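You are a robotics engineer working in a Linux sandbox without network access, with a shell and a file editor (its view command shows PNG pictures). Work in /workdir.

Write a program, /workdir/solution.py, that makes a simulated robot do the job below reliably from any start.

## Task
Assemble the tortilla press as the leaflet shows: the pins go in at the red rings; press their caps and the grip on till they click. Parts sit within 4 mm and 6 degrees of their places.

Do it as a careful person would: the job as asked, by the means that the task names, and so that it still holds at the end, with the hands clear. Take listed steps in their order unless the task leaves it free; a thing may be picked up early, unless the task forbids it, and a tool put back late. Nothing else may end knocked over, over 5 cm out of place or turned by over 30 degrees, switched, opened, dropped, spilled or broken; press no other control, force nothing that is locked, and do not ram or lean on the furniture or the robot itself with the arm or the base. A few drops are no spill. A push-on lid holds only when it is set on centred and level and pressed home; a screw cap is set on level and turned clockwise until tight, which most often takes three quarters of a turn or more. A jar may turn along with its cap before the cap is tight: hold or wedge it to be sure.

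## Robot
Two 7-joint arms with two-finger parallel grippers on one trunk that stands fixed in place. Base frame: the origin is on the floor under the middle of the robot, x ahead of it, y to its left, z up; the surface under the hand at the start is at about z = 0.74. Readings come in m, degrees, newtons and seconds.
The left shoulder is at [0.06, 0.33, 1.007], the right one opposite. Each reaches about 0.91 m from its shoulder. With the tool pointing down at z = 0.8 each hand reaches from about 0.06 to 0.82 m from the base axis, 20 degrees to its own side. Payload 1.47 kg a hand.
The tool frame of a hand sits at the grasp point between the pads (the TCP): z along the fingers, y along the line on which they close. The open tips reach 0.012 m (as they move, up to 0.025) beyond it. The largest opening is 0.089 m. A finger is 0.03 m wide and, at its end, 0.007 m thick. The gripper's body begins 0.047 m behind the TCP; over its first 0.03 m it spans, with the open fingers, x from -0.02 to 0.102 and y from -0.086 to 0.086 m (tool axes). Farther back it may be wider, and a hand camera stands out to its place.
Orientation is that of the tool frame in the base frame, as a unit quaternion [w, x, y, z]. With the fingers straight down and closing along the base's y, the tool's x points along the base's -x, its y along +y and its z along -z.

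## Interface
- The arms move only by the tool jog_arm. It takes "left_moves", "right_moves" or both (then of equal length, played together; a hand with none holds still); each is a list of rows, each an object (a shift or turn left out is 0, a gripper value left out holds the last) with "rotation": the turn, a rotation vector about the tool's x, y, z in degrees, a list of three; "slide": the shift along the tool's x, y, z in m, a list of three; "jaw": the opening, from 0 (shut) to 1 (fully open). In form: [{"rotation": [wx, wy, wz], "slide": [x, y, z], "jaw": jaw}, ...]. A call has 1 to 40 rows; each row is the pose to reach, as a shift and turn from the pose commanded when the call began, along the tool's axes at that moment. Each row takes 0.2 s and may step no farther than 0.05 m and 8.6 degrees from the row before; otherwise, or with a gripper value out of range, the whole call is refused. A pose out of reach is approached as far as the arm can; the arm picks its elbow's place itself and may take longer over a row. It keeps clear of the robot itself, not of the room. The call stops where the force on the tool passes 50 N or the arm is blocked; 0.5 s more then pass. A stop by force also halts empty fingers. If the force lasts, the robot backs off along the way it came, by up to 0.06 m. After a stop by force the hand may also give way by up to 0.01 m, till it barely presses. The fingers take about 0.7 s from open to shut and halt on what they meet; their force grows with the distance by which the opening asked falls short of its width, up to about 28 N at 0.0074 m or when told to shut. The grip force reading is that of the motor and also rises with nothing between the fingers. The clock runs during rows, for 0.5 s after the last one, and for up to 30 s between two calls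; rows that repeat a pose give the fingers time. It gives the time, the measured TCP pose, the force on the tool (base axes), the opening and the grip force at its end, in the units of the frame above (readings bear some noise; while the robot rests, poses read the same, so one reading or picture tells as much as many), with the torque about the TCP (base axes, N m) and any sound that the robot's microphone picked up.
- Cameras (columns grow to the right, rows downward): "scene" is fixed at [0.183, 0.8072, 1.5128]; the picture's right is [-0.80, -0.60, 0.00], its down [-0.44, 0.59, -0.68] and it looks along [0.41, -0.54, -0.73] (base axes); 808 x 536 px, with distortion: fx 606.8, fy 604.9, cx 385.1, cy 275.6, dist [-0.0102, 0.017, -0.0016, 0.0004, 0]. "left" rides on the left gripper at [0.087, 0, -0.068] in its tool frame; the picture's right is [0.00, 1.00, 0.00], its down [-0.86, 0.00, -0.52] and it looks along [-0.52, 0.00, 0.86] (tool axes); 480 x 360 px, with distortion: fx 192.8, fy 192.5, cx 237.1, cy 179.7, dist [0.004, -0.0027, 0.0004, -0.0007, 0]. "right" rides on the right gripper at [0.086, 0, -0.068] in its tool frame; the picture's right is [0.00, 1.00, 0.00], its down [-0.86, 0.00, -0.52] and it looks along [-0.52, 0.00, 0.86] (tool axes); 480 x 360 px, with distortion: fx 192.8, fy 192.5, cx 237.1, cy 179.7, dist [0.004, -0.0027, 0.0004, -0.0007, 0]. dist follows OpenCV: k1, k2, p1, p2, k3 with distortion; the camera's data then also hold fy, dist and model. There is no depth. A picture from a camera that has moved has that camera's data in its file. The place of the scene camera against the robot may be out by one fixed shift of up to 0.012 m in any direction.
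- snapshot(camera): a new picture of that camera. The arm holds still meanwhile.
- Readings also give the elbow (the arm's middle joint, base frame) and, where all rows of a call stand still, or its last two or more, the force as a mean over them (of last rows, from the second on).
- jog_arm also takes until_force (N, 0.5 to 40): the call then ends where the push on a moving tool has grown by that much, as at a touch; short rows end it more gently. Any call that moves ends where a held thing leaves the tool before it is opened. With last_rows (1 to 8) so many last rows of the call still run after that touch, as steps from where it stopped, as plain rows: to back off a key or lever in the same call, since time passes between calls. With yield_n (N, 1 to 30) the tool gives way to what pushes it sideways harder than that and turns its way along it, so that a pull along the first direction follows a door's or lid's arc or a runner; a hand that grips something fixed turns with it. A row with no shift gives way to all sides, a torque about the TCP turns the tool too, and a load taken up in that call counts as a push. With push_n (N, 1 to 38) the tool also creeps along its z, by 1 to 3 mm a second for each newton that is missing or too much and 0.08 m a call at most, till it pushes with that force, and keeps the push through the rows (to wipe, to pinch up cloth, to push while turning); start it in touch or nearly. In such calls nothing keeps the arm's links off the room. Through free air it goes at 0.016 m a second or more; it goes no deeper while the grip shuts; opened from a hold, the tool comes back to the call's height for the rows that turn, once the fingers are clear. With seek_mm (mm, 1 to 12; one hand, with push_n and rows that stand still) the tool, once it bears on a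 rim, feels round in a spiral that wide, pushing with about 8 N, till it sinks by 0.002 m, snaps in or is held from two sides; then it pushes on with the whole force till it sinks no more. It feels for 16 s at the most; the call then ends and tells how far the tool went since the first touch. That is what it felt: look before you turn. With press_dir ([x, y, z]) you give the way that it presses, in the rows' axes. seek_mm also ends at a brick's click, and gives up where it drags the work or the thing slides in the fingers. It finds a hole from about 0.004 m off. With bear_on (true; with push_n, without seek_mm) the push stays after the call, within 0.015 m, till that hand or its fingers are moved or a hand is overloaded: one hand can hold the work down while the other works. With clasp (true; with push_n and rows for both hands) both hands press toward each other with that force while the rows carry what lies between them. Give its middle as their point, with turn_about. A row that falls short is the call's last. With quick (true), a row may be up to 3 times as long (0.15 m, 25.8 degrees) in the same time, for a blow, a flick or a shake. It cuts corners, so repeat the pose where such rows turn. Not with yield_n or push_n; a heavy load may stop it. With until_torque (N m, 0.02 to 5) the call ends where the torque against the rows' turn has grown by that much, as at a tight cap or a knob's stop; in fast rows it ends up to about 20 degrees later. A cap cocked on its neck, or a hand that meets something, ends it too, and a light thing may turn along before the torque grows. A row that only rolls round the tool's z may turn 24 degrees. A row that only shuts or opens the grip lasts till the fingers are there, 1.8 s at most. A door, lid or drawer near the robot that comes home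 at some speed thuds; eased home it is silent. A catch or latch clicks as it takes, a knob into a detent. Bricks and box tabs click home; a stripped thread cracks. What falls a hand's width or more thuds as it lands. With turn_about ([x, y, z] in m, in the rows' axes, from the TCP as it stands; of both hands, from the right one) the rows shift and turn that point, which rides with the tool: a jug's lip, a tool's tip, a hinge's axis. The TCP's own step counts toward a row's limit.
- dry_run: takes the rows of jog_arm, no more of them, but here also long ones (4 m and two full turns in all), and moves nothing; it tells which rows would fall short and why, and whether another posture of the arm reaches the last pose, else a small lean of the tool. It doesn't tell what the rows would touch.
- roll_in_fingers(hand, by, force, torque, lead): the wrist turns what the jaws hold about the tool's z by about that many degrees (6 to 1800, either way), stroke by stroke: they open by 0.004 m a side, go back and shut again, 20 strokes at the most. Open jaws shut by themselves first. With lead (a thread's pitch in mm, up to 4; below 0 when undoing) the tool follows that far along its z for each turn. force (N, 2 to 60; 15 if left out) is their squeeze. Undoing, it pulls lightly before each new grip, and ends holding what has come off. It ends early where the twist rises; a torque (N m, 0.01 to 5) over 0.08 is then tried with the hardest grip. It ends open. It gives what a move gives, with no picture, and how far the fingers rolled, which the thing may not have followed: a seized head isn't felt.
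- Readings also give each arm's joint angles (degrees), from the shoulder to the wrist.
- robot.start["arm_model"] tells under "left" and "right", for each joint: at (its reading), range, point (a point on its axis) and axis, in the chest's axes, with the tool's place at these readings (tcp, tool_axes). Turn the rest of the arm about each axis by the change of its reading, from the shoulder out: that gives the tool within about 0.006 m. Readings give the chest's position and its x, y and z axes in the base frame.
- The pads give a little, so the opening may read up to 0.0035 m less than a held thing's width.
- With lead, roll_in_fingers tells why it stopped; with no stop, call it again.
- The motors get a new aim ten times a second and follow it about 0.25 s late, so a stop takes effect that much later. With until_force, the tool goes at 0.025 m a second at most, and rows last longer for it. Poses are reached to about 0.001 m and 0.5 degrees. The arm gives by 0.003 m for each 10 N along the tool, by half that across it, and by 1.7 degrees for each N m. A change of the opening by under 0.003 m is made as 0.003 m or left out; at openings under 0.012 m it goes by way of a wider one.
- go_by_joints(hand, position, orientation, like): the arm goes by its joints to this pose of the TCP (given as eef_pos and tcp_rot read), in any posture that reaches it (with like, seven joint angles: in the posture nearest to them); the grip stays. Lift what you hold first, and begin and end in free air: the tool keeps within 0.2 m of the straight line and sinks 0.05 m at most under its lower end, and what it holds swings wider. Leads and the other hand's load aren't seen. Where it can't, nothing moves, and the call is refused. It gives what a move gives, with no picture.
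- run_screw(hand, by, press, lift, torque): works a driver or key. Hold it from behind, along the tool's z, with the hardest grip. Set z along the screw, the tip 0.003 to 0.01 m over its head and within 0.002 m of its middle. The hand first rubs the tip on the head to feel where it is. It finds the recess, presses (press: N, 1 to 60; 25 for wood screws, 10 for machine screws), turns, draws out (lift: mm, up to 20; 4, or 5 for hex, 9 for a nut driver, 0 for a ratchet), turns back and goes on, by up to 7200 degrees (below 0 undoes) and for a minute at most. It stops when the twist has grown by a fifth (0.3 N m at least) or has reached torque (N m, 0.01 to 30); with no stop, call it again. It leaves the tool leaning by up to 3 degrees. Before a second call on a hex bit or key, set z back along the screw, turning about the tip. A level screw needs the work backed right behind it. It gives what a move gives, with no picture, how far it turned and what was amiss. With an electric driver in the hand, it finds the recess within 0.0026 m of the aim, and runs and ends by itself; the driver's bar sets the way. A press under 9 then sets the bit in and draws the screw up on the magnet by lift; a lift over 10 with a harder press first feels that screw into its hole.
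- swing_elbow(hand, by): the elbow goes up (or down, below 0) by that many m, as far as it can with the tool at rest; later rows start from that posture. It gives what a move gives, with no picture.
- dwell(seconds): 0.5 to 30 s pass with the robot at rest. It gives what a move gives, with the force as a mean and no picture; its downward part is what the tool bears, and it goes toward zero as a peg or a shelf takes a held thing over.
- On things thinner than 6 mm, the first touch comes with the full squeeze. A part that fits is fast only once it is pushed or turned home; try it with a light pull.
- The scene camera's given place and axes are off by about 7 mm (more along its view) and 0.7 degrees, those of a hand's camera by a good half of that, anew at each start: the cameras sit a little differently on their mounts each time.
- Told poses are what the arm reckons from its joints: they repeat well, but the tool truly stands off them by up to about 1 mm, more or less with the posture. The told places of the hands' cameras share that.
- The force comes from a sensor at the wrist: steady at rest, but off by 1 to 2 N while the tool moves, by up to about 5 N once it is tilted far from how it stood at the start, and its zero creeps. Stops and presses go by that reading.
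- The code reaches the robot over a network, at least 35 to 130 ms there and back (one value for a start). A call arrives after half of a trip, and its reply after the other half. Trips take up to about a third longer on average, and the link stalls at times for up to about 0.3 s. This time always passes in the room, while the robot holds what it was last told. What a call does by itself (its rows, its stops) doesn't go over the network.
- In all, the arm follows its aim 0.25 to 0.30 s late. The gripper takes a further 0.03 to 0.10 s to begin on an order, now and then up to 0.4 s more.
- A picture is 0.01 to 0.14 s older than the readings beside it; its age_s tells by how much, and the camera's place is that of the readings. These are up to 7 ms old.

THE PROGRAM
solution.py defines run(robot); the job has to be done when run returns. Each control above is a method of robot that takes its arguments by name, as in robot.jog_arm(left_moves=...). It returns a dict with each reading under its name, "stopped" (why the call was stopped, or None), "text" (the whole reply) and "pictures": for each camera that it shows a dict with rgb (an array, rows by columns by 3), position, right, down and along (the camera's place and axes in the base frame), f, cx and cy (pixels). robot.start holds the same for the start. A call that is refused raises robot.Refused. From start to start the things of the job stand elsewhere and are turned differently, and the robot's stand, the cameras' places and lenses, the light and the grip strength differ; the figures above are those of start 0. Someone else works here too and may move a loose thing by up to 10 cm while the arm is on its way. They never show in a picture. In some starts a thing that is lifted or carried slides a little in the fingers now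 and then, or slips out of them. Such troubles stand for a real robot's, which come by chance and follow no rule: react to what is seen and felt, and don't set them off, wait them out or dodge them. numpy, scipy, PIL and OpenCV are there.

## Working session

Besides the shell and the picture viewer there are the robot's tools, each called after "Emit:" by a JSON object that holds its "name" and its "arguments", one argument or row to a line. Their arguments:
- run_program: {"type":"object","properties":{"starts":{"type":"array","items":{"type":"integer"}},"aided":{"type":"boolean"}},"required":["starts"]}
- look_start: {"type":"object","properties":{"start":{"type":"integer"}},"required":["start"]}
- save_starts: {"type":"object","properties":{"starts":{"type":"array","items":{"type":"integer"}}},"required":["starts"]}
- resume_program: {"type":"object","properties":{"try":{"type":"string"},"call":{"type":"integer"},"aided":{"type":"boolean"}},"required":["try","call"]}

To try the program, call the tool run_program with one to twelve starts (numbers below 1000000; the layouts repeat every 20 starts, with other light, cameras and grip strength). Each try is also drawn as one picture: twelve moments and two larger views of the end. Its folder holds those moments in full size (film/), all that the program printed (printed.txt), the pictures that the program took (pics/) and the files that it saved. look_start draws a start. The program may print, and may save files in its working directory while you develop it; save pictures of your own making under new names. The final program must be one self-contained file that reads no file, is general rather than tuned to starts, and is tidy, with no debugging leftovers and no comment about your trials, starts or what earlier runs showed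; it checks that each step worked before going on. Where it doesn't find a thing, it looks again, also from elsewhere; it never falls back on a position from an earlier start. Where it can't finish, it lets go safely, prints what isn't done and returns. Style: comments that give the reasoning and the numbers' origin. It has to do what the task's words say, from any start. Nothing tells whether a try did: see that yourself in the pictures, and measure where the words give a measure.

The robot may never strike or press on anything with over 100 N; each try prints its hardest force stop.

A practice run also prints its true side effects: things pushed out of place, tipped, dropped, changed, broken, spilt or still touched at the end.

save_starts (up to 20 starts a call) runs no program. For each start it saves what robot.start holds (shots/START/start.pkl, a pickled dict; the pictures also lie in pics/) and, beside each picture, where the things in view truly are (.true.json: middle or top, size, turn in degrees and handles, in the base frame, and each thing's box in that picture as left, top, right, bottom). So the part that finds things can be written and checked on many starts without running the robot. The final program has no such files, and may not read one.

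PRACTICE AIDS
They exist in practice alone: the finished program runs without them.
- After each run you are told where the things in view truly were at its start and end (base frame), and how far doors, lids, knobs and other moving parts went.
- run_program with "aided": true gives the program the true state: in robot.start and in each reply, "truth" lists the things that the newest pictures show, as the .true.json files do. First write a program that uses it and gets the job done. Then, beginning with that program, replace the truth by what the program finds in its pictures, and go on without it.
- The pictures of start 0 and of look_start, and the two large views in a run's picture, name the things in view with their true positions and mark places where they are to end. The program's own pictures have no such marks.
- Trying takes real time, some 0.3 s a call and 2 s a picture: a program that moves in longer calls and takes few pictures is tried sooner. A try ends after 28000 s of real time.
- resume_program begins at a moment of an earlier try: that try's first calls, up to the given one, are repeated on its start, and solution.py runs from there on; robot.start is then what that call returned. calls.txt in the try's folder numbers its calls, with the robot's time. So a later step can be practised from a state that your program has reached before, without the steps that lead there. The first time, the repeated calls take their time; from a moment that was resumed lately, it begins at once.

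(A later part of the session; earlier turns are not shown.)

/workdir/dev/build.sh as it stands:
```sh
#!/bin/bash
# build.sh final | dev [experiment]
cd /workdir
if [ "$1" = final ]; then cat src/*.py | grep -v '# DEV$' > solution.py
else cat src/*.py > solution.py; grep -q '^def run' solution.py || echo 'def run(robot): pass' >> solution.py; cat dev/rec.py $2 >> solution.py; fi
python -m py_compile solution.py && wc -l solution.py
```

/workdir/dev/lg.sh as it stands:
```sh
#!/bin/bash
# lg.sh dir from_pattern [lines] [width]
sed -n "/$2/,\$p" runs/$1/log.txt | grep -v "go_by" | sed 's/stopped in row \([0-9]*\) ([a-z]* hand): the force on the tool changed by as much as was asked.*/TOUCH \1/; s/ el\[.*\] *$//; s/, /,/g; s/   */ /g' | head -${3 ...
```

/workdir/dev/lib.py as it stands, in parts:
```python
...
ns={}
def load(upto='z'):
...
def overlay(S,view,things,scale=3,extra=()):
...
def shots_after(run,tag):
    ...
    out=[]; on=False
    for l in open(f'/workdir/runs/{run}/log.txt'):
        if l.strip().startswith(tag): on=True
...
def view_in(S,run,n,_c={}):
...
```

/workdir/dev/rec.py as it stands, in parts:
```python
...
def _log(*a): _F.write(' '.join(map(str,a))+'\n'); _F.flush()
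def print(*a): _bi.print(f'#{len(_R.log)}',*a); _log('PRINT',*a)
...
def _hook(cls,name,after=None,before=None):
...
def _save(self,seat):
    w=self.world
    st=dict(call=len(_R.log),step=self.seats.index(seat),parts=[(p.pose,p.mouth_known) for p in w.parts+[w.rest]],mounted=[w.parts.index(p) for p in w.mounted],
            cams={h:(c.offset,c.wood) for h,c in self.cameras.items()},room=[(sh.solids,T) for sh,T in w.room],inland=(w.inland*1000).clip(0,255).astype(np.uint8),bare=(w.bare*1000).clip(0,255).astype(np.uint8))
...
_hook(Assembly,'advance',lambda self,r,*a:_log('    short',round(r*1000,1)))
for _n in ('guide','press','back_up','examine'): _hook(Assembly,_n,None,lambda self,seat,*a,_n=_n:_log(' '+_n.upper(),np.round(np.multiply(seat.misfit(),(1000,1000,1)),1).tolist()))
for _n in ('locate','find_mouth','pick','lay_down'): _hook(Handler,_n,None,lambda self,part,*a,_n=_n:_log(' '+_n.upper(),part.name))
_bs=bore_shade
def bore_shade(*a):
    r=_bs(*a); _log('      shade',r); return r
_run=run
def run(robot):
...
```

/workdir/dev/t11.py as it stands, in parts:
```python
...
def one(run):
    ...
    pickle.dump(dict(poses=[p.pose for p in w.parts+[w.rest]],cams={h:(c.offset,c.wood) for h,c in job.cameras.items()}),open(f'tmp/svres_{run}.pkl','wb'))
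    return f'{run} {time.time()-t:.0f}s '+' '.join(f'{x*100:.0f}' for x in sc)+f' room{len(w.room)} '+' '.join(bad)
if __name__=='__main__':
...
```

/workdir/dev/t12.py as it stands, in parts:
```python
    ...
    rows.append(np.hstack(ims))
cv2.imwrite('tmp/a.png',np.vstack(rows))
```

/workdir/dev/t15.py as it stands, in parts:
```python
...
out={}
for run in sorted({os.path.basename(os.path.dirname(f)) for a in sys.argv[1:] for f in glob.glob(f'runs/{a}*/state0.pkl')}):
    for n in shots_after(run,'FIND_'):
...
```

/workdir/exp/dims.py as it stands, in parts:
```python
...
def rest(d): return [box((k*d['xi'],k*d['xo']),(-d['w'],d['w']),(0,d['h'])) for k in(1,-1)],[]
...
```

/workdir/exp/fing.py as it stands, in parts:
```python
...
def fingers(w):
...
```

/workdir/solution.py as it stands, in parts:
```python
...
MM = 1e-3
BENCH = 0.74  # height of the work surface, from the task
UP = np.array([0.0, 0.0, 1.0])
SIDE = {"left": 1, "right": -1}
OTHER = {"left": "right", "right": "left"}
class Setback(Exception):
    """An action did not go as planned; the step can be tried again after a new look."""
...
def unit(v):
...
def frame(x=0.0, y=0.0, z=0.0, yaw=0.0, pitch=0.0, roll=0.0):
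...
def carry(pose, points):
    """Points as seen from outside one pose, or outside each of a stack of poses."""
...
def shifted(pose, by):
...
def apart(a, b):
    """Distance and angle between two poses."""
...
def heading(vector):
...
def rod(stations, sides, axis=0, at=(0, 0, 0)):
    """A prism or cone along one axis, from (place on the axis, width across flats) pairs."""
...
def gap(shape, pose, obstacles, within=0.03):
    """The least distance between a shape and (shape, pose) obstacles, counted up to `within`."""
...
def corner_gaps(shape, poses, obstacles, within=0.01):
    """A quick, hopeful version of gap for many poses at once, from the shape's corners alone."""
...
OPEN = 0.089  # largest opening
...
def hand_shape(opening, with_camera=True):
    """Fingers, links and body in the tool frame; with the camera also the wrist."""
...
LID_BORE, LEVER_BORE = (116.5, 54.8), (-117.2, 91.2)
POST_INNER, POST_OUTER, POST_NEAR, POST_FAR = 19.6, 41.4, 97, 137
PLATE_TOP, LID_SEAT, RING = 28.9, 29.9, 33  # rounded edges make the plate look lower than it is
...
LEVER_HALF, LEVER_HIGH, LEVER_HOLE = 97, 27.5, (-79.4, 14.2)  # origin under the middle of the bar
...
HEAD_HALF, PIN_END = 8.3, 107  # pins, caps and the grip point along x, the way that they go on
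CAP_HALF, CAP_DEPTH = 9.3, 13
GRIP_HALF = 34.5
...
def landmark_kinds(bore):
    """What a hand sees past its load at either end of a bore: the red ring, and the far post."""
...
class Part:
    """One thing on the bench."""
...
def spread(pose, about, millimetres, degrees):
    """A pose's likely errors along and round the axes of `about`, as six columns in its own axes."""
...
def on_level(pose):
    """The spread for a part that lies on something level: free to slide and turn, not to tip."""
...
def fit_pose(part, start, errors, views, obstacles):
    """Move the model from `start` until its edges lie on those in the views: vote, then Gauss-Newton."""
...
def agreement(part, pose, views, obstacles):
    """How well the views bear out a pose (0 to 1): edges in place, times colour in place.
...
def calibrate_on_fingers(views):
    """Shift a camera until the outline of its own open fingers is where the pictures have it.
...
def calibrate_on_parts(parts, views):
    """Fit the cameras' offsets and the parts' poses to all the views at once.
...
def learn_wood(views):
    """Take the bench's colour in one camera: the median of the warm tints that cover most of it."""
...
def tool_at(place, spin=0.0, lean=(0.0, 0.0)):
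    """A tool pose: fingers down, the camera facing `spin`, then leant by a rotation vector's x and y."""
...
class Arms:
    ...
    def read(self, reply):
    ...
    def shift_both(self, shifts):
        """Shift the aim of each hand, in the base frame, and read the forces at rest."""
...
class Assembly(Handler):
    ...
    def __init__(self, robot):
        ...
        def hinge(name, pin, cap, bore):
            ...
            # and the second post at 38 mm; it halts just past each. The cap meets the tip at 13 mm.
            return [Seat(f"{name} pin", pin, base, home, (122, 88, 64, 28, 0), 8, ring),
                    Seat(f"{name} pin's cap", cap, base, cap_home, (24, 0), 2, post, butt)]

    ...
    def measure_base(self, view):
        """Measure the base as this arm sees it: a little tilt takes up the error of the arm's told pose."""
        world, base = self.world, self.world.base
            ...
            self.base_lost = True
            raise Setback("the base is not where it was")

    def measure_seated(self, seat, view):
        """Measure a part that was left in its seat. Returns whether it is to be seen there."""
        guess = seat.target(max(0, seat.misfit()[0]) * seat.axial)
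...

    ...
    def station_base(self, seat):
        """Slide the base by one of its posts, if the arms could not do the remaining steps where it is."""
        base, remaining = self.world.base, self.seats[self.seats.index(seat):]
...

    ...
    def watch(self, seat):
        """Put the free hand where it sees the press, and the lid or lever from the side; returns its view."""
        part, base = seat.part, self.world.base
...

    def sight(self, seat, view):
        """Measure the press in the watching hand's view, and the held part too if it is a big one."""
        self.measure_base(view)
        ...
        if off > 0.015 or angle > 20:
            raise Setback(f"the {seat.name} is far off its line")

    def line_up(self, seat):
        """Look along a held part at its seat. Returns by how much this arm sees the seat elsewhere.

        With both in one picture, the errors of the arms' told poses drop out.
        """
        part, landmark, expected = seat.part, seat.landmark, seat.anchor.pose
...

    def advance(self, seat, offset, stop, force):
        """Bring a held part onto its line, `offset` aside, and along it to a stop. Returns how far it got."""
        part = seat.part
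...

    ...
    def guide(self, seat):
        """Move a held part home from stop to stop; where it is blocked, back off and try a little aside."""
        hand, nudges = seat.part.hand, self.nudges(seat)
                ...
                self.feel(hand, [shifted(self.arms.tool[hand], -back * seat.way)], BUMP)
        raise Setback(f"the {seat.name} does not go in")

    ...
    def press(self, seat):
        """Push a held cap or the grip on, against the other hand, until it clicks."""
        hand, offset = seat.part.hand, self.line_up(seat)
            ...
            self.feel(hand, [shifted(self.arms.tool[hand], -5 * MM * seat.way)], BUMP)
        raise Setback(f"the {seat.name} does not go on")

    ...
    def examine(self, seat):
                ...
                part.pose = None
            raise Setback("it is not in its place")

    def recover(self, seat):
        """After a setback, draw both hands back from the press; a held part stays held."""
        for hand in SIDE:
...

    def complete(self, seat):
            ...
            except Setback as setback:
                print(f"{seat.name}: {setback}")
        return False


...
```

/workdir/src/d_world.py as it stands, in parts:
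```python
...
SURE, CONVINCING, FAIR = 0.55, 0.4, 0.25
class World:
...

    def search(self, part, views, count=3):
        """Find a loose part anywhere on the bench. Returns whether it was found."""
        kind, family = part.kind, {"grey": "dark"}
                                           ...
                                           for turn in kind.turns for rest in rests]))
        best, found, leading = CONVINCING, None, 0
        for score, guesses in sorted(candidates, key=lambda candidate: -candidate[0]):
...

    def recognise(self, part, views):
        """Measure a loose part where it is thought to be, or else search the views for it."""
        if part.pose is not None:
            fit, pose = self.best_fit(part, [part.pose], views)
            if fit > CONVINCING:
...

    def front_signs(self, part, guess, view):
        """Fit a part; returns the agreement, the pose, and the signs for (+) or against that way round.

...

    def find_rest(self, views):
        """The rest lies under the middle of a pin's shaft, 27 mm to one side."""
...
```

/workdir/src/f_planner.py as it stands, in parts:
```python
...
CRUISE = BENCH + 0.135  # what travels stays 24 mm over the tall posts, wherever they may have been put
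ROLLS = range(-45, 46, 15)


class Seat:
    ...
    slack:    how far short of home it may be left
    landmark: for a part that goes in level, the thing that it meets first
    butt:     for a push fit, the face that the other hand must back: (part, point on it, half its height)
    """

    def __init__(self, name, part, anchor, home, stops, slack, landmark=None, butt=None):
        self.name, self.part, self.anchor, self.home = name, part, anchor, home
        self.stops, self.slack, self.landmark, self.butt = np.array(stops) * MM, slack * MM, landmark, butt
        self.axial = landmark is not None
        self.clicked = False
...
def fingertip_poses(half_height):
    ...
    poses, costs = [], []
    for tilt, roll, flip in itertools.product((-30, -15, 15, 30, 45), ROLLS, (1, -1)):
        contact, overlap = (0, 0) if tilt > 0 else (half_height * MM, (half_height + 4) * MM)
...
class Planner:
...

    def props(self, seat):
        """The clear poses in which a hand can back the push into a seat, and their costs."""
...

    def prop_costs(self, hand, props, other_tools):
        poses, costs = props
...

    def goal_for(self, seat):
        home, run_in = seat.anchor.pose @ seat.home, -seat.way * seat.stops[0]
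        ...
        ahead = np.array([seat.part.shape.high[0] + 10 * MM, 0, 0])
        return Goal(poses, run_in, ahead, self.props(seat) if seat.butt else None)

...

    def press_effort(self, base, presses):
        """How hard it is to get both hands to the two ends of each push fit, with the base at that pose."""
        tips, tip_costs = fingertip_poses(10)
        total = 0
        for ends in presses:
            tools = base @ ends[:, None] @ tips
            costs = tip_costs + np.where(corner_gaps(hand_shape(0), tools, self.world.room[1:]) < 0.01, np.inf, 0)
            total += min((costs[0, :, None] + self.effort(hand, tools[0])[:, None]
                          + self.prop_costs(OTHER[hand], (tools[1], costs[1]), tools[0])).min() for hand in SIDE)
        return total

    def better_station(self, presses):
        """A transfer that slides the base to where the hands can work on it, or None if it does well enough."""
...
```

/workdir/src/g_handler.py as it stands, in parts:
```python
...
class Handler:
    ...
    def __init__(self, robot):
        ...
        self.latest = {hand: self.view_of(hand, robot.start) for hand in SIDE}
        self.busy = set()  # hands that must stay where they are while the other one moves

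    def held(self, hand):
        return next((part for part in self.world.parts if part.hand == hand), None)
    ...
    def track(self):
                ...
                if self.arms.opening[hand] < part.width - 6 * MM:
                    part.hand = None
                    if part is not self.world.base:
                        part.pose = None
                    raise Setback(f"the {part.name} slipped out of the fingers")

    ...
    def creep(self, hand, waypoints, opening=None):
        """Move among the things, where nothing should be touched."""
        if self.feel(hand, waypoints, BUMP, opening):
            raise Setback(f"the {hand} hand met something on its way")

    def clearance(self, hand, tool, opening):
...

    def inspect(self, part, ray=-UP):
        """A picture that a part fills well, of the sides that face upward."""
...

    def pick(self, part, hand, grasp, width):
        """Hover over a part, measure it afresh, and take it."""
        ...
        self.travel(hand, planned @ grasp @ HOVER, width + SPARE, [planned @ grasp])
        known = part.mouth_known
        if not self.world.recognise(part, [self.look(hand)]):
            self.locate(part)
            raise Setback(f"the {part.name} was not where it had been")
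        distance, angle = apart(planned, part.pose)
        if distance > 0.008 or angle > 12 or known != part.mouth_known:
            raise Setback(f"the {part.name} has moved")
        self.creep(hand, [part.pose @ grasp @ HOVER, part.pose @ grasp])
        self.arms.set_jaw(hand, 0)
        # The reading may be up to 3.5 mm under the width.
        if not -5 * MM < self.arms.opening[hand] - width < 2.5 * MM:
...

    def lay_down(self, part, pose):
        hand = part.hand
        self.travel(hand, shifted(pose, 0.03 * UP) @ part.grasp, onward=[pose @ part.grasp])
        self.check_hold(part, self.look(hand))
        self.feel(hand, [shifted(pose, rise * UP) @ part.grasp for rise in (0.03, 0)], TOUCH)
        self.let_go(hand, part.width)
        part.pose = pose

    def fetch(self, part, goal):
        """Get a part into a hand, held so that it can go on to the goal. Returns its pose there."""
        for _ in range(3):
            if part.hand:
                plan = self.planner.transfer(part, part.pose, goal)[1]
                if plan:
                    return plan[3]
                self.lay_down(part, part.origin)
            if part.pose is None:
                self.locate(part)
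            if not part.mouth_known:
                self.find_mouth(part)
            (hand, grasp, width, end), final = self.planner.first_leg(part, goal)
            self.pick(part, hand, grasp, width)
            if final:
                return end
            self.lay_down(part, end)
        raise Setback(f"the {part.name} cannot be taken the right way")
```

```bash
cd /workdir && cat > dev/ed.py <<'EOF'
def edit(p,*pairs):
    s=open(p).read()
    for a,b in pairs:
        if isinstance(a,tuple):
            assert s.count(a[0])==1,(p,s.count(a[0]),a[0]); i=s.index(a[0]); j=s.index(a[1],i) if a[1] else len(s); s=s[:i]+b+s[j:]
        else:
            assert s.count(a)==1,(p,s.count(a),a); s=s.replace(a,b)
    open(p,'w').write(s)
EOF
python - <<'EOF'
import sys; sys.path.insert(0,'dev')
from ed import edit
edit('src/f_planner.py',
('''ROLLS = range(-45, 46, 15)
''',''),
('itertools.product((-30, -15, 15, 30, 45), ROLLS, (1, -1))','itertools.product((-30, -15, 15, 30, 45), range(-45, 46, 15), (1, -1))'),
('''    butt:     for a push fit, the face that the other hand must back: (part, point on it, half its height)
    """

    def __init__(self, name, part, anchor, home, stops, slack, landmark=None, butt=None):
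        self.name, self.part, self.anchor, self.home = name, part, anchor, home
        self.stops, self.slack, self.landmark, self.butt = np.array(stops) * MM, slack * MM, landmark, butt
''','''    faces:    for a push fit, the part's own outer face and the one that the other hand must back,
              each as (part, pose in the press frame with x pointing inward, half its height)
    """

    def __init__(self, name, part, anchor, home, stops, slack, landmark=None, faces=()):
        self.name, self.part, self.anchor, self.home = name, part, anchor, home
        self.stops, self.slack, self.landmark, self.faces = np.array(stops) * MM, slack * MM, landmark, faces
'''),
(('    def props(self, seat):','    def prop_costs'),'''    def props(self, seat, face):
        """The clear poses in which shut fingertips can bear on a face of a push fit, and their costs."""
        _, pose, half_height = face
        pose = self.world.base.pose @ pose
        poses, costs = fingertip_poses(half_height)
        obstacles = self.world.obstacles(*(part for part, _, _ in seat.faces))
        gaps = [min(gap(hand_shape(0), pose @ frame(-back) @ tips, obstacles, 0.01) for back in (0, 0.025))
                for tips in poses]
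        return pose @ poses, costs + tightness(np.array(gaps))

'''),
('''    def goal_for(self''','''    def pair_costs(self, front, back):
        """A table over the hand at the front face, its poses there, and the other hand's at the back."""
        return np.array([(front[1] + self.effort(hand, front[0]))[:, None] + self.prop_costs(OTHER[hand], back, front[0])
                         for hand in SIDE])

    def goal_for(self'''),
('self.props(seat) if seat.butt else None','self.props(seat, seat.faces[1]) if seat.faces else None'),
(('    def press_effort','    def better_station'),'''    def press_effort(self, base, presses):
        """How hard it is to get both hands to the two faces of each push fit, with the base at that pose."""
        def props(face):
            tips, costs = fingertip_poses(face[2])
            tools = base @ face[1] @ tips
            return tools, np.where(corner_gaps(hand_shape(0), tools, self.world.room[1:]) < 0.01, np.inf, costs)

        return sum(self.pair_costs(*map(props, seat.faces)).min() for seat in presses)

'''),
)
edit('src/g_handler.py',
('''        self.busy = set()  # hands that must stay where they are while the other one moves
''','''        self.busy = set()  # hands that must stay where they are while the other one moves
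        self.sweeps = 0
'''),
('''                    part.hand = None
                    if part is not self.world.base:
                        part.pose = None
''','''                    part.hand = None
                    if part is not self.world.base:
                        part.pose = None
'''),
('''        if self.feel(hand, waypoints, BUMP, opening):
''','''        if self.feel(hand, waypoints, BUMP, opening):
            self.arms.failed[hand].append(waypoints[-1])
'''),
(('    def inspect(self','    def pick('),'''    def inspect(self, part, ray=-UP, pose=None):
        """A picture that a part fills well, of the sides that face upward."""
        points = part.shape.points[part.shape.rank < 120 / len(part.shape.rank)]
        size = norm(part.shape.high - part.shape.low)
        return self.observe(carry(part.pose, points) + 3 * MM * UP, 0.14 + 0.35 * size, [ray])

    def sweep(self):
        """Picture the bench from three sides with each free hand, from 0.28 m above it.

        Each time the hands stand elsewhere, a little higher and turned another way.
        """
        views, (aside, rise, turn) = [], np.multiply((0.06, 0.03, -35), (0, 1, -1, 0.5)[self.sweeps % 4])
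        self.sweeps += 1
        for hand, stops in (("left", ((0.62, 0.38, 90), (0.60, 0.30, 180), (0.58, 0.25, 270))),
                            ("right", ((0.62, -0.1, -90), (0.64, -0.1, -180), (0.58, -0.03, -270)))):
            for x, y, spin in stops if hand not in self.busy and not self.held(hand) else ():
                tools = [tool_at((x - back, y + aside * SIDE[hand], 0.95 + abs(rise)), spin + turn * SIDE[hand])
                         for back in (0, 0.05, 0.1, 0.15)]
                tool = next((t for t in tools if gap(hand_shape(OPEN), t, self.world.room) > 0.02), tools[-1])
                with contextlib.suppress(Setback):  # a view that cannot be had is left out
                    self.travel(hand, tool, OPEN)
                    views.append(self.look(hand))
        return views

    def survey(self):
        """Learn the cameras' offsets and colours, the room, and where the parts lie."""
        world, views = self.world, list(self.latest.values())
        for view in views:
            learn_wood([view])
        world.map_room(views)
        views += self.sweep()
        for camera in self.cameras.values():
            calibrate_on_fingers([view for view in views if view.camera is camera])
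            learn_wood([view for view in views if view.camera is camera])
        world.map_room(views)
        # Until the cameras are calibrated their views disagree, so each part is first fitted in one.
        calibrate_on_parts([part for part in world.parts[:4] if world.search(part, views, 1)], views)
        world.take_stock(views)
        calibrate_on_parts([part for part in world.parts[:6] if part.pose is not None], views)

    def locate(self, part):
        """Look for a part round its last place, from two sides, and then all over the bench."""
        views, ray = [], -UP
        if part.last_place is not None:
            around = rod([(10, 200)], 12, axis=2) + (*part.last_place, BENCH)
            for _ in range(2):
                with contextlib.suppress(Setback):
                    views.append(self.observe(around, 0.27, [ray]))
                    if self.world.recognise(part, views):
                        return
                    ray = unit(views[-1].eye - around.mean(0)) * (1, 1, 0) - UP
        if not self.world.recognise(part, views + self.sweep()):
            part.pose = None if part is not self.world.base else part.pose
            raise Setback(f"the {part.name} is not to be found")

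    def find_front(self, part):
        """Look at a part until its peg shows or, from low down, its bore.

        If neither does, the front is the end that speaks least against it. A cap is as wide as it is
        long, so its sides are looked at as well.
        """
        results = []
        for turn in (0, 180, 90, 270)[:4 if part in self.world.caps else 2]:
            guess = part.pose @ frame(yaw=turn)
            view = self.inspect(part, -UP if part is self.world.lever else -guess[:3, 0] - 0.7 * UP)
            fit, pose, signs = self.world.front_signs(part, guess, view)
            if not fit and not results:
                self.locate(part)
                raise Setback(f"the {part.name} is not where it was")
            results.append((signs + 0.2 * fit, pose))
            if signs > 0.12:
                break
        self.world.put(part, max(results, key=lambda result: result[0])[1])
        part.front_known = True

'''),
(('''        known = part.mouth_known
''','        self.creep(hand, [part.pose @ grasp @ HOVER'),'''        if not self.world.recognise(part, [self.look(hand)]):
            self.arms.failed[hand].append(planned @ grasp)  # perhaps it is only hard to see from here
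            self.locate(part)
            raise Setback(f"the {part.name} was not where it had been")
        distance, angle = apart(planned, part.pose)
        if distance > 0.008 or angle > 12:
            raise Setback(f"the {part.name} has moved")
        part.front_known = True
'''),
(('    def lay_down',None),'''    def lay_down(self, part, pose):
        hand = part.hand
        self.travel(hand, shifted(pose, 0.03 * UP) @ part.grasp, onward=[pose @ part.grasp])
        self.check_hold(part, self.look(hand))
        self.feel(hand, [shifted(pose, rise * UP) @ part.grasp for rise in (0.03, 0)], TOUCH)
        self.let_go(hand, part.width)
        self.world.put(part, pose)

    def put_aside(self, part):
        """Lay a held part on bare bench, or else back where it came from."""
        plan = self.planner.transfer(part, part.pose, Goal(self.planner.free_poses(part), 0.03 * UP))[1]
        self.lay_down(part, plan[3] if plan else part.origin)

    def fetch(self, part, goal):
        """Get a part into a hand, held so that it can go on to the goal. Returns its pose there."""
        for _ in range(3):
            if part.hand:
                plan = self.planner.transfer(part, part.pose, goal)[1] if part.front_known else None
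                if plan:
                    return plan[3]
                self.put_aside(part)
            if part.pose is None:
                self.locate(part)
            if not part.front_known:
                self.find_front(part)
            (hand, grasp, width, end), final = self.planner.first_leg(part, goal)
            self.pick(part, hand, grasp, width)
            if final:
                return end
            self.lay_down(part, end)
        raise Setback(f"the {part.name} cannot be taken the right way")
'''),
('def inspect(self, part, ray=-UP, pose=None):','def inspect(self, part, ray=-UP):'),
)
edit('src/d_world.py',
(('    def find_rest',None),'''    def take_stock(self, views):
        """Measure or find all loose parts, and the pin rest."""
        for part in self.parts:
            if part not in self.mounted and not part.hand:
                self.recognise(part, views)
        # The rest lies under the middle of a pin's shaft, 27 mm to one side.
        guesses = [frame(*carry(pin.pose, np.array([55, side, 0]) * MM)[:2], BENCH, heading(pin.pose[:, 0]))
                   for pin in self.pins if pin.pose is not None and pin not in self.mounted and not pin.hand
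                   for side in (27, -27)]
        fit, pose = self.best_fit(self.rest, guesses, views)
        if fit > FAIR or self.rest.pose is None:
            self.rest.pose = pose
'''))
EOF
cat > src/h_job.py <<'EOF'


# --------------------------------------------------------------------------------------------- job

ATTEMPTS = 8  # for each step
SLIDE = 6.0  # enough for a pin's cone to centre itself, and too little to slide the base and lid
HARDEST_PUSH = 36.0  # push fits take up to 30 N
# Where a part is blocked although it looks lined up, it is tried this far to each side.
NUDGES = np.array([(0, 0), (1.5, 0), (-1.5, 0), (0, 1.5), (0, -1.5)]) * MM


def leaflet_steps(world):
    """The seats of the parts, in the order in which the leaflet has them filled."""
    base, lever = world.base, world.lever
    lever_home = frame(0, (LEVER_BORE[0] - LEVER_HOLE[0]) * MM, (LEVER_BORE[1] - LEVER_HOLE[1]) * MM)
    grip_home = frame(0, (LEVER_HALF + GRIP_HALF) * MM, LEVER_HOLE[1] * MM, yaw=-90)

    def hinge(name, pin, cap, bore):
        # The pin's head ends against the post with the red ring; the cap goes on its far end.
        home = frame((POST_OUTER + HEAD_HALF) * MM, bore[0] * MM, bore[1] * MM, yaw=180)
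        cap_home = home @ frame((PIN_END - CAP_DEPTH + CAP_HALF) * MM, yaw=180)
        faces = (cap, cap_home @ frame(cap.shape.low[0]), 9), (pin, home @ frame(-HEAD_HALF * MM), 10.5)
        ring, post = (Part("landmark", kind) for kind in landmark_kinds(bore))
        # The tip meets the first post 99 mm short of home, the part between the posts at 75 mm
        # and the second post at 38 mm; it halts just past each. The cap meets the tip at 13 mm.
        return [Seat(f"{name} pin", pin, base, home, (122, 88, 64, 28, 0), 8, ring),
                Seat(f"{name} pin's cap", cap, base, cap_home, (24, 0), 2, post, faces)]

    faces = ((world.grip, lever_home @ grip_home @ frame(-GRIP_HALF * MM), 8.5),
             (lever, lever_home @ frame(0, -LEVER_HALF * MM, LEVER_HOLE[1] * MM, yaw=90), 13))
    # The lid and the lever first halt just over the tall posts. The grip meets its peg at 29 mm.
    return [Seat("lid", world.lid, base, frame(z=LID_SEAT * MM), (92, 48, -1), 3),
            *hinge("lid's", world.pins[0], world.caps[0], LID_BORE),
            Seat("lever", lever, base, lever_home, (46, 6, -1), 3),
            *hinge("lever's", world.pins[1], world.caps[1], LEVER_BORE),
            Seat("grip", world.grip, lever, grip_home, (42, 0), 3, lever, faces)]


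class Assembly(Handler):
    """Works through the leaflet's steps, and checks each one."""

    def __init__(self, robot):
        super().__init__(robot)
        self.seats = leaflet_steps(self.world)
        self.base_lost = False

    def seat_of(self, part):
        return next(seat for seat in self.seats if seat.part is part)

    def measure_base(self, view):
        """Measure the base as this arm sees it: a little tilt takes up the error of the arm's told pose."""
        world, base = self.world, self.world.base
        level = frame(*base.pose[:2, 3], BENCH, heading(base.pose[:, 0]))
        firm = spread(level, view.tool, (1.2,) * 3, (0.3,) * 3)
        fit, pose = world.refit(base, level, [view], firm, on_level(level))
        if fit > FAIR:
            world.put(base, pose)
        elif not world.search(base, [view]):
            self.base_lost = True
            raise Setback("the base is not where it was")

    def measure_seated(self, seat, view, unsure=False):
        """Measure a part that was left in its seat. Returns whether it is to be seen there."""
        guess = seat.target(max(0, seat.misfit()[0]) * seat.axial)
        if seat.axial:
            firm, loose = (spread(guess, guess, (along, 1, 1), (20, 0.7, 0.7)) for along in (2.5, 14))
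        else:
            firm = spread(guess, guess, (2, 2, 0.5), (0.3, 0.2, 1))
            loose = spread(guess, guess, (6, 6, 6), (4, 4, 4))
        fit, pose = self.world.refit(seat.part, guess, [view], firm, loose if unsure else firm)
        if fit > FAIR:
            self.world.put(seat.part, pose)
        return fit > FAIR

    def station_base(self, seat):
        """Slide the base by one of its posts, if the arms could not do the remaining steps where it is."""
        base = self.world.base
        plan = self.planner.better_station([s for s in self.seats[self.seats.index(seat):] if s.faces])
        if plan:
            hand, grasp, width, end = plan
            self.pick(base, hand, grasp, width)
            self.feel(hand, [end @ base.grasp], 20)
            self.let_go(hand, width)
            self.measure_base(self.inspect(base))

    def watch(self, seat):
        """Put the free hand where it sees the press, and the lid or lever from the side; returns its view."""
        part, base = seat.part, self.world.base
        points = [carry(thing.pose, thing.shape.corners) for thing in (base, seat.anchor if seat.axial else part)]
        rays = [base.pose[:3, :3] @ (x, y, -1.3) for x in (-1, 1) for y in (-0.7, 0, 0.7)] + [-UP] * seat.axial
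        return self.observe(np.vstack(points) + 3 * MM * UP, 0.28, rays, [seat.target() @ part.grasp])

    def sight(self, seat, view):
        """Measure the press in the watching hand's view, and the held part too if it is a big one."""
        self.measure_base(view)
        if seat.anchor is not self.world.base:
            self.measure_seated(self.seat_of(seat.anchor), view)
        if not seat.axial:
            self.check_hold(seat.part, view)
        _, off, angle = seat.misfit()
        if off > 0.015 or angle > 20:
            raise Setback(f"the {seat.name} is far off its line")

    def line_up(self, seat):
        """Look along a held part at its seat. Returns by how much this arm sees the seat elsewhere.

        With both in one picture, the errors of the arms' told poses drop out.
        """
        part, landmark, expected = seat.part, seat.landmark, seat.anchor.pose
        view = self.look(part.hand)
        self.check_hold(part, view)
        errors = spread(expected, seat.target(), (0.7, 2.5, 1.5), (0.2,) * 3)
        others = self.world.things(seat.anchor)
        pose = fit_pose(landmark, expected, errors, [view], others)
        point = carry(seat.target(seat.stops[0]), part.shape.high * (1, 0, 0))
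        seen = agreement(landmark, pose, [view], others) > FAIR
        return seen * (carry(pose @ inv(expected), point) - point)

    def advance(self, seat, offset, stop, force):
        """Bring a held part onto its line, `offset` aside, and along it to a stop. Returns how far it got."""
        part = seat.part
        poses = [shifted(seat.target(short), offset) @ part.grasp for short in (seat.misfit()[0], stop)]
        self.feel(part.hand, poses, force, pace=0.003)
        return seat.misfit()[0]

    def draw_back(self, seat, short):
        """Draw a held part straight back, until it is that far short of home."""
        hand = seat.part.hand
        self.feel(hand, [shifted(self.arms.tool[hand], (seat.misfit()[0] - short) * seat.way)], 20)

    def nudges(self, seat):
        return iter(NUDGES @ (seat.target()[:3, 1:3] if seat.axial else seat.target()[:3, :2]).T)

    def guide(self, seat):
        """Move a held part home from stop to stop; where it is blocked, back off and try a little aside."""
        hand, nudges = seat.part.hand, self.nudges(seat)
        nudge, offset = next(nudges), np.zeros(3)
        for _ in range(15):
            short = seat.misfit()[0]
            if seat.axial and short > seat.stops[0] - 5 * MM:
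                offset = self.line_up(seat)
            stop = next((stop for stop in seat.stops if stop < short - 5 * MM), seat.stops[-1])
            if self.advance(seat, offset + nudge, stop, SLIDE if seat.axial else TOUCH) < seat.slack:
                return
            # The look also tells whether the part has only pushed the base ahead of it.
            self.sight(seat, self.look(OTHER[hand]))
            short = seat.misfit()[0]
            if short > stop + 3 * MM:
                nudge = next(nudges, None)
                if nudge is None:
                    break
                outside = seat.axial and short > seat.stops[1] + 5 * MM
                self.draw_back(seat, seat.stops[0] if outside else short + 5 * MM)
        raise Setback(f"the {seat.name} does not go in")

    def prop(self, hand, tool, way):
        """Bring a hand's shut fingertips along `way` up to a face. Returns the force reading in free air."""
        self.travel(hand, shifted(tool, -0.025 * way), 0, [shifted(tool, 0.005 * way)])
        zero = self.arms.force[hand]
        self.feel(hand, [tool], TOUCH, pace=0.004)
        self.busy.add(hand)
        return zero

    def squeeze(self, seat, hand, homes, zeros):
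        """Press a push fit between the hands, `hand` in front. Returns False if it is blocked at its mouth.

        `homes` are the hands' poses once it is home, and `zeros` their force readings in free air.
        Each arm yields like a spring of about 1.1 N/mm, so both lean in, the one that pushes less
        first: that way the press stays where it is.
        """
        arms, ways = self.arms, {hand: seat.way, OTHER[hand]: -seat.way}
        aims = {side: arms.tool[side][:3, 3] for side in SIDE}
        arms.clicked = blocked = False
        try:
            for _ in range(30):
                push = {side: (zeros[side] - arms.force[side]) @ ways[side] for side in SIDE}
                short = sum((homes[side] - arms.tool[side])[:3, 3] @ ways[side] for side in SIDE)
                # The part meets its peg 11 to 13 mm past the first stop; 6 mm farther it is surely on.
                blocked = min(push.values()) > 8 and short > seat.stops[0] - 18 * MM
                # Hands that close in too far have missed, or the part slides in the fingers.
                if arms.clicked or blocked or max(push.values()) > HARDEST_PUSH or short < -8 * MM:
                    break
                shifts = {side: 3 * MM * (push[side] < push[OTHER[side]] + 3.5) * ways[side] for side in SIDE}
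                aims = {side: aims[side] + shifts[side] for side in SIDE}
                arms.shift_both(shifts)
                self.track()
        finally:
            arms.shift_both({side: arms.tool[side][:3, 3] - aims[side] - MM * ways[side] for side in SIDE})
        seat.clicked = arms.clicked
        self.track()
        return not blocked

    def press(self, seat):
        """Push a held cap or the grip on, against the other hand, until it clicks."""
        part, hand, other = seat.part, seat.part.hand, OTHER[seat.part.hand]
        offset, props = self.line_up(seat), self.planner.props(seat, seat.faces[1])
        costs = self.planner.prop_costs(other, props, seat.target() @ part.grasp)
        if not np.isfinite(costs.min()):
            self.arms.failed[hand].append(seat.target() @ part.grasp)
            raise Setback(f"the {other} hand cannot back the {seat.name}")
        tool = props[0][costs.argmin()]
        zeros = {other: self.prop(other, tool, -seat.way), hand: self.arms.force[hand]}
        for nudge in self.nudges(seat):
            self.advance(seat, offset + nudge, 0, TOUCH)
            if self.squeeze(seat, hand, {hand: seat.target() @ part.grasp, other: tool}, zeros):
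                return
            self.draw_back(seat, seat.stops[0])
            offset = self.line_up(seat)
        part.front_known = False  # it may be the wrong way round
        raise Setback(f"the {seat.name} does not go on")

    def clinch(self, seat):
        """Press a part that is on but has not clicked, between the shut fingertips of both hands."""
        front, back = (self.planner.props(seat, face) for face in seat.faces)
        costs = self.planner.pair_costs(front, back)
        if not np.isfinite(costs.min()):
            self.world.mounted.remove(seat.part)
            raise Setback(f"the fingertips cannot get at the {seat.name}")
        side, first, second = np.unravel_index(costs.argmin(), costs.shape)
        hand = list(SIDE)[side]
        homes = {OTHER[hand]: back[0][second], hand: front[0][first]}
        zeros = {side: self.prop(side, tool, seat.way * (1 if side == hand else -1)) for side, tool in homes.items()}
        self.squeeze(seat, hand, homes, zeros)
        self.stand_off(hand, seat.way)
        self.stand_off(OTHER[hand], -seat.way)

    def stand_off(self, hand, way):
        self.feel(hand, [shifted(self.arms.tool[hand], -0.02 * way)], BUMP)
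        self.busy.discard(hand)

    def mount(self, seat):
        part = seat.part
        end = self.fetch(part, self.planner.goal_for(seat))
        hand = part.hand
        short, off, _ = seat.misfit()
        if off > 0.005 or short > seat.stops[0]:
            hover = shifted(end, -seat.stops[0] * seat.way)
            self.travel(hand, hover @ part.grasp, onward=[end @ part.grasp])
        self.busy = {hand}
        self.sight(seat, self.watch(seat))
        if seat.faces:
            self.press(seat)
        else:
            self.guide(seat)
        self.world.mounted.append(part)
        self.let_go(hand, part.width)
        if seat.faces:
            self.stand_off(OTHER[hand], -seat.way)
        self.busy = set()

    def examine(self, seat):
        """Look whether a part is in its place, from up to three sides; if not, it counts as loose again."""
        part, seen = seat.part, False
        for ray in ((0, 0, -1), (0.6, 0.6, -1), (-0.6, -0.6, -1)):
            view = self.inspect(part, self.world.base.pose[:3, :3] @ ray)
            self.measure_base(view)
            for earlier in self.seats[:self.seats.index(seat)]:
                if not earlier.axial:
                    self.measure_seated(earlier, view)
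            seen |= self.measure_seated(seat, view, unsure=not seat.clicked)
            short, off, angle = seat.misfit()
            # A push fit clicks only at home; one that has not clicked yet must at least be on its peg.
            if seat.clicked or (seen and short < seat.slack + 4 * MM * bool(seat.faces) and off < 0.003 and angle < 4):
                return
        self.world.mounted.remove(part)
        part.pose = part.pose if seen else None
        raise Setback("it is not in its place")

    def recover(self, seat):
        """After a setback, draw both hands back from the press; a held part stays held."""
        self.busy = set()
        for hand in SIDE:
            tool = self.arms.tool[hand]
            if hand == seat.part.hand:
                short, off, _ = seat.misfit()
                if off < 0.015 and short < seat.stops[0]:
                    self.draw_back(seat, seat.stops[0])
            elif self.held(hand):
                self.let_go(hand, self.held(hand).width)
            elif self.clearance(hand, tool, self.arms.opening[hand]) < 0.008:
                self.feel(hand, [tool @ HOVER], 20)

    def attempt(self, seat, number):
        world = self.world
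        if number:
            self.recover(seat)
        # A part that has not been found is an unknown obstacle; and what fails again may have a hidden cause.
        if number % 3 == 2 or (not number and any(part.pose is None for part in world.parts)):
            world.take_stock(self.sweep())
        if number == ATTEMPTS - 3:
            self.arms.failed = {hand: [] for hand in SIDE}
        if self.base_lost or world.base.pose is None:
            self.locate(world.base)
            self.base_lost = False
        if seat.part not in world.mounted:
            if not seat.part.hand:
                self.station_base(seat)
            self.mount(seat)
        self.examine(seat)
        if seat.faces and not seat.clicked:
            self.clinch(seat)
            if not seat.clicked:
                raise Setback("it has not clicked")

    def complete(self, seat):
        """Do one step, in several attempts if need be. Returns whether it is done."""
        self.arms.failed = {hand: [] for hand in SIDE}
        for number in range(ATTEMPTS):
            try:
                self.attempt(seat, number)
                return True
            except (Setback, self.robot.Refused) as setback:
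                print(f"{seat.name}: {setback}")
        with contextlib.suppress(Setback, self.robot.Refused):
            self.recover(seat)
        return False

    def leave(self):
        """Put down what is still held, and take both hands clear."""
        self.busy = set()
        for hand in SIDE:
            part = self.held(hand)
            if part:
                with contextlib.suppress(Setback, self.robot.Refused):
                    self.put_aside(part)
            if self.held(hand):
                with contextlib.suppress(Setback, self.robot.Refused):
                    self.feel(hand, [shifted(self.arms.tool[hand], -0.3 * UP)], TOUCH)
                    self.let_go(hand, part.width)
        for hand in (*SIDE, *SIDE):  # one arm may at first be in the other's way
            with contextlib.suppress(Setback, self.robot.Refused):
                self.park(hand)


def run(robot):
    job = Assembly(robot)
    left = list(job.seats)
    try:
        job.survey()
        while left and job.complete(left[0]):
            left.pop(0)
    except (Setback, robot.Refused) as setback:
        print(setback)
    job.leave()
    print("Not done: " + ", ".join(seat.name for seat in left) if left else "The press is assembled.")
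EOF
sed -i "s/p.mouth_known/p.front_known/g; s/'guide','press','back_up','examine'/'guide','press','clinch','examine'/; s/'find_mouth'/'find_front'/" dev/rec.py dev/resume.py
python - <<'EOF'
import sys; sys.path.insert(0,'dev')
from ed import edit
edit('dev/rec.py',(('_bs=bore_shade','_run=run'),'''_hook(World,'front_signs',lambda self,r,*a:_log('      signs',round(r[0],2),round(r[2],2)))
_hook(World,'take_stock',None,lambda self,v:_log(' STOCK'))
'''))
EOF
dev/build.sh dev; python -m pyflakes solution.py 2>/dev/null | head; grep -n "mouth_known\|\.butt" src/*.py
```

```text
2127 solution.py
```

```bash
cd /workdir && python - <<'EOF'
import sys; sys.path.insert(0,'dev')
from ed import edit
edit('src/d_world.py',
('''    def search(self, part, views, count=3):
        """Find a loose part anywhere on the bench. Returns whether it was found."""''','''    def search(self, part, views, count=3, least=CONVINCING):
        """Find a loose part anywhere on the bench, with at least that agreement. Returns whether it was found."""'''),
('best, found, leading = CONVINCING, None, 0','best, found, leading = least, None, 0'),
(('''        if part.pose is not None:
            fit, pose = self.best_fit(part, [part.pose], views)''','    def front_signs'),'''        fit, pose = self.best_fit(part, [] if part.pose is None else [part.pose], views)
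        if fit < SURE and self.search(part, views, least=max(CONVINCING, fit + 0.1)):
            return True
        if fit > CONVINCING:
            self.put(part, pose)
        return fit > CONVINCING

'''))
EOF
cat > dev/t16.py <<'EOF'
# held-pin fits
import sys; sys.path.insert(0,'dev')
from lib import *
S=load('h'); globals().update({k:v for k,v in vars(S).items() if not k.startswith('__')})
ims=[]
for run in sorted({os.path.basename(os.path.dirname(f)) for a in sys.argv[1:] for f in glob.glob(f'runs/{a}*/state0.pkl')}):
    L=open(f'runs/{run}/log.txt').read().split('\n'); ns=[int(L[k+1].split()[1]) for k,l in enumerate(L[:-3]) if l.startswith(' GUIDE') and 'snap' in L[k+1] and 'fit pin' in L[k+2]]
    for n in ns[:3]:
        v,fits=view_in(S,run,n); w=World(); p=w.pins[0]; G=fits[0][6]; p.pose=G
        class H: cameras={'left':v.camera}; world=w
        class A: tool={'left':v.tool}
        H.arms=A; p.hand='left'; sc=[]; bf=w.best_fit
        def spy(*a,**k): r=bf(*a,**k); sc.append(r[0]); return r
        w.best_fit=spy; Handler.check_hold(H,p,v)
        im=overlay(S,v,[(p.shape,p.pose)],3); c=(v.pixels(carry(p.pose,np.array([[.04,0,0]])))[0]*3).astype(int); im=np.pad(im,((200,200),(200,200),(0,0)))[c[1]+50:c[1]+340,c[0]+110:c[0]+290].copy()
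        d=untwist(inv(v.tool)@p.pose@inv(G)@v.tool)
        cv2.putText(im,f'{run[-2:]}#{n} {np.degrees(d[4]):.1f} '+' '.join(f'{x*100:.0f}' for x in sc),(2,12),0,.42,(0,255,0),1); ims.append(im)
ims+=[ims[0]*0]*(-len(ims)%10); cv2.imwrite('tmp/a.png',np.vstack([np.hstack(ims[k:k+10]) for k in range(0,len(ims),10)]))
EOF
python dev/t16.py 009 010
```

```text
(no output)
```

View /workdir/tmp/a.png

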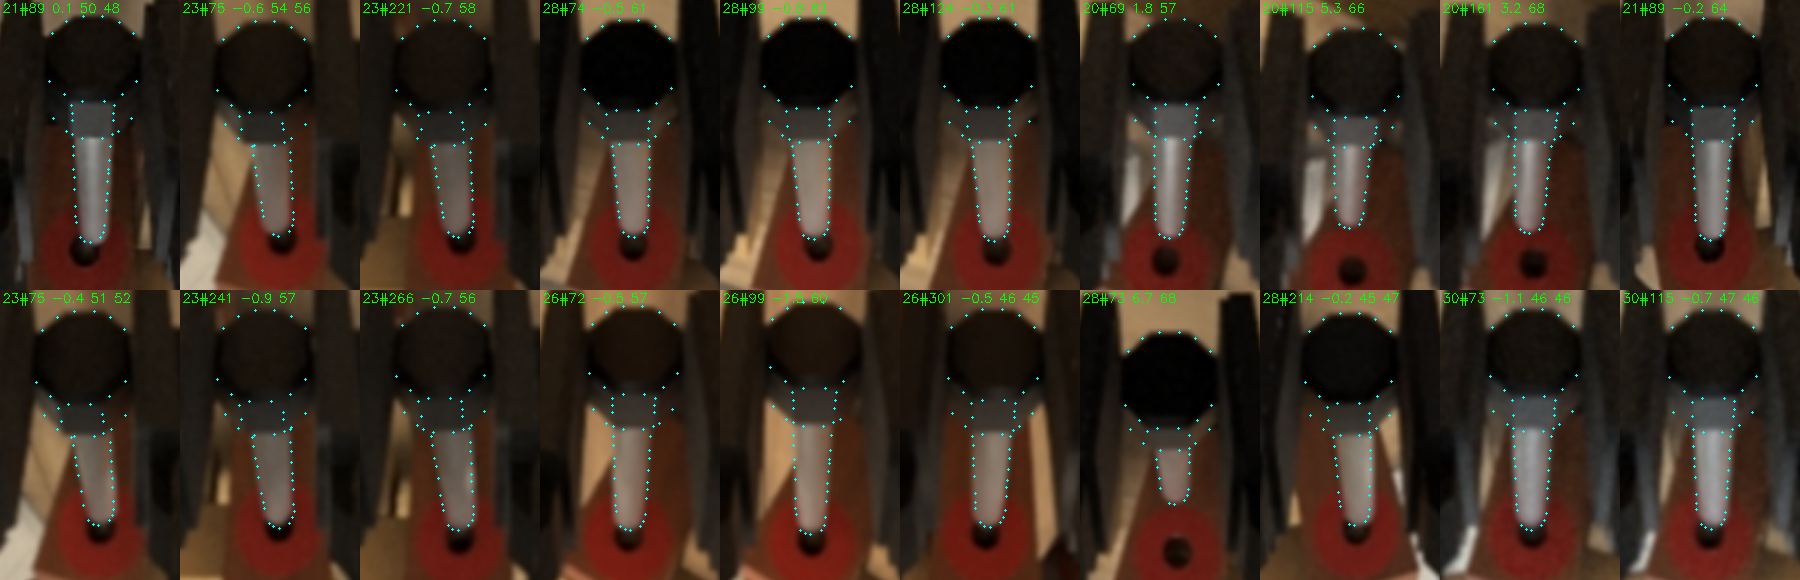

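```bash
cd /workdir && for s in 26 30; do echo == $s; dev/lg.sh 010_start$s "^STEP lid's pin$" 130 120 | awk '/GUIDE/{p=1} /PRINT/{exit} p' | grep -v "snap\|fit pin" | awk '/fit base/{if(!b){printf " base %s %s", $4,$5}; b=1; next} {b=0; printf "%s%s", ($1=="#"?"\n":" |"), $0}' | sed 's/ t[0-9]* jog//; s/w2[0-9.]* //' | cut -c1-210; echo; done
```

```text
== 26
 | GUIDE [121.6,1.4,0.3] | line_up [-0.4,-0.0,0.5]
 # 73 6.0 R [753.4,-0.4,813.1] 98/33 F[-0.88,-0.35,-0.8]  | short 88.6 base [-0.0,-0.0,-0.7] [-0.0,-0.0,0.0] | sight [88.6,1.1,0.2]
 # 75 6.0 R [752.6,24.3,813.9] 98/33 F[-1.04,-0.35,-0.98]  | short 63.9 base [0.0,0.0,-0.7] [-0.0,-0.0,-0.0] | sight [63.9,0.9,0.2]
 # 77 6.0 R [750.4,60.7,815.0] 98/33 F[0.03,-0.29,2.09]  | short 27.7 base [-0.2,0.1,-0.7] [0.0,0.0,0.0] | sight [27.8,1.7,0.6]
 # 79 6.0 R [750.2,63.5,815.1] 98/33 F[0.7,1.6,1.8] TOUCH 4 | short 24.9 base [0.0,0.1,-0.6] [0.1,0.0,0.0] | sight [24.9,1.8,0.2]
 # 81 10.0 R [750.0,59.5,815.0] 98/33 F[-0.07,3.87,3.91] 
 # 82 6.0 R [749.9,59.4,815.0] 98/33 F[0.7,0.7,1.2] TOUCH 4 | short 28.9 base [0.0,-0.1,-0.7] [0.0,-0.0,-0.0] | sight [28.9,1.9,0.2]
 # 84 10.0 R [750.5,54.7,814.7] 98/33 F[-0.14,-0.14,-0.11] 
 # 85 6.0 R [750.7,60.5,815.0] 98/33 F[-1.78,-0.45,0.3]  | short 27.8 base [0.1,-0.0,-0.8] [-0.0,-0.0,-0.0] | sight [27.7,1.9,0.2]
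 # 87 6.0 R [750.8,60.9,814.9] 98/33 F[-2.0,1.2,-0.2] TOUCH 3 | short 27.4 base [-0.0,-0.0,-0.7] [0.0,-0.0,0.0] | sight [27.4,1.8,0.1]
 # 89 10.0 R [750.9,57.8,814.9] 97/33 F[-2.96,2.79,0.78] 
 # 90 6.0 R [751.4,55.9,814.9] 98/33 F[-1.6,0.0,0.1] TOUCH 4 | short 32.4 base [-0.0,0.1,-0.8] [0.0,-0.0,0.0] | sight [32.5,1.7,0.1]
 # 92 10.0 R [751.7,51.3,814.4] 98/33 F[-1.92,0.0,-0.75] 
 # 93 6.0 R [751.8,51.6,813.9] 98/33 F[-1.7,-0.4,0.4] TOUCH 4 | short 36.8 base [-0.0,0.0,-0.7] [0.0,-0.0,0.0] | sight [36.8,0.6,0.1]

== 30
 | GUIDE [121.5,1.4,0.2] | line_up [-0.0,0.0,0.0]
 # 74 6.0 R [720.2,-25.5,809.5] 90/18 F[-0.2,0.4,-0.1] TOUCH 13 | short 97.8 base [0.6,0.5,-0.9] [-0.0,-0.1,0.2] | sight [97.6,0.8,0.4]
 # 76 10.0 R [719.6,-49.6,809.9] 90/18 F[0.02,0.1,-0.12]  | line_up [0.7,0.1,0.1]
 # 78 6.0 R [721.0,-21.8,808.5] 91/17 F[0.1,-0.4,0.0] TOUCH 14 | short 95.8 base [0.0,-0.1,-1.0] [0.0,-0.0,0.0] | sight [95.8,0.4,0.2]
 # 80 10.0 R [720.8,-47.9,808.8] 91/17 F[0.06,0.23,-0.27]  | line_up [0.8,0.2,0.7]
 # 82 6.0 R [724.5,-21.6,808.6] 91/16 F[0.4,-0.2,-0.2] TOUCH 13 | short 96.4 base [-0.0,0.0,-0.9] [0.0,-0.0,0.0] | sight [96.4,3.2,0.3]
 # 84 10.0 R [722.9,-47.4,809.1] 91/17 F[-0.08,0.34,-0.34]  | line_up [0.8,0.1,0.8]
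 # 86 6.0 R [722.6,-21.8,810.4] 91/17 F[0.0,0.0,-0.4] TOUCH 13 | short 96.6 base [-0.1,0.2,-0.9] [0.0,-0.1,0.1] | sight [96.9,2.2,0.6]
 # 88 10.0 R [721.4,-47.1,810.0] 90/17 F[0.02,-0.06,-0.65]  | line_up [0.9,0.1,0.2]
 # 90 6.0 R [723.3,-21.5,806.5] 91/17 F[0.1,0.6,-0.3] TOUCH 14 | short 96.7 base [-0.5,0.3,-1.1] [-0.1,-0.0,0.3] | sight [97.8,1.3,0.1]
```

```bash
cd /workdir && dev/lg.sh 010_start30 "^PRINT lid's pin:" 70 120 | awk '/GUIDE/{p=1} /EXAMINE/{exit} p' | grep -v "snap\|fit base" | head -14; grep -A3 "# 73 snap\|# 77 snap" runs/010_start30/log.txt | grep "fit pin"; python dev/show.py runs/010_start30 6 3 73@200,170,280,290 77@200,170,280,290 115@200,170,280,290
```

```text
 GUIDE [122.5,0.8,0.2]
 fit pin 0.52 [0.6,0.2,0.2] [-0.0,-0.7,-0.0]
 fit pin 0.42 [-4.1,0.3,4.1] [0.0,-9.6,0.0]
 line_up [1.1,0.1,0.1]
 # 116 t249 jog 6.0 R [723.4,-15.9,811.0] 92/21 w21.2 F[1.53,0.72,0.33] 
 short 87.5
 sight [87.7,0.9,0.5]
 # 118 t252 jog 6.0 R [723.0,8.0,810.1] 92/20 w21.2 F[0.1,-0.15,0.4] 
 short 64.0
 sight [64.0,0.6,0.4]
 # 120 t256 jog 6.0 R [723.9,43.9,809.8] 92/21 w21.2 F[0.05,0.43,-0.13] 
 short 28.0
 sight [28.0,1.5,0.2]
 # 122 t259 jog 6.0 R [723.1,72.1,810.7] 92/21 w21.2 F[-0.09,0.06,-0.6] 
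      fit pin 0.53 [-1.4, 0.3, 1.4] [-0.0, -4.5, -0.0]
      fit pin 0.43 [-4.6, -0.0, 3.7] [-0.0, -9.4, -0.0]
      fit pin 0.57 [-1.1, 0.0, 1.1] [0.0, -2.9, -0.0]
      fit pin 0.57 [-2.5, -0.0, 1.9] [0.0, -2.6, -0.0]
```

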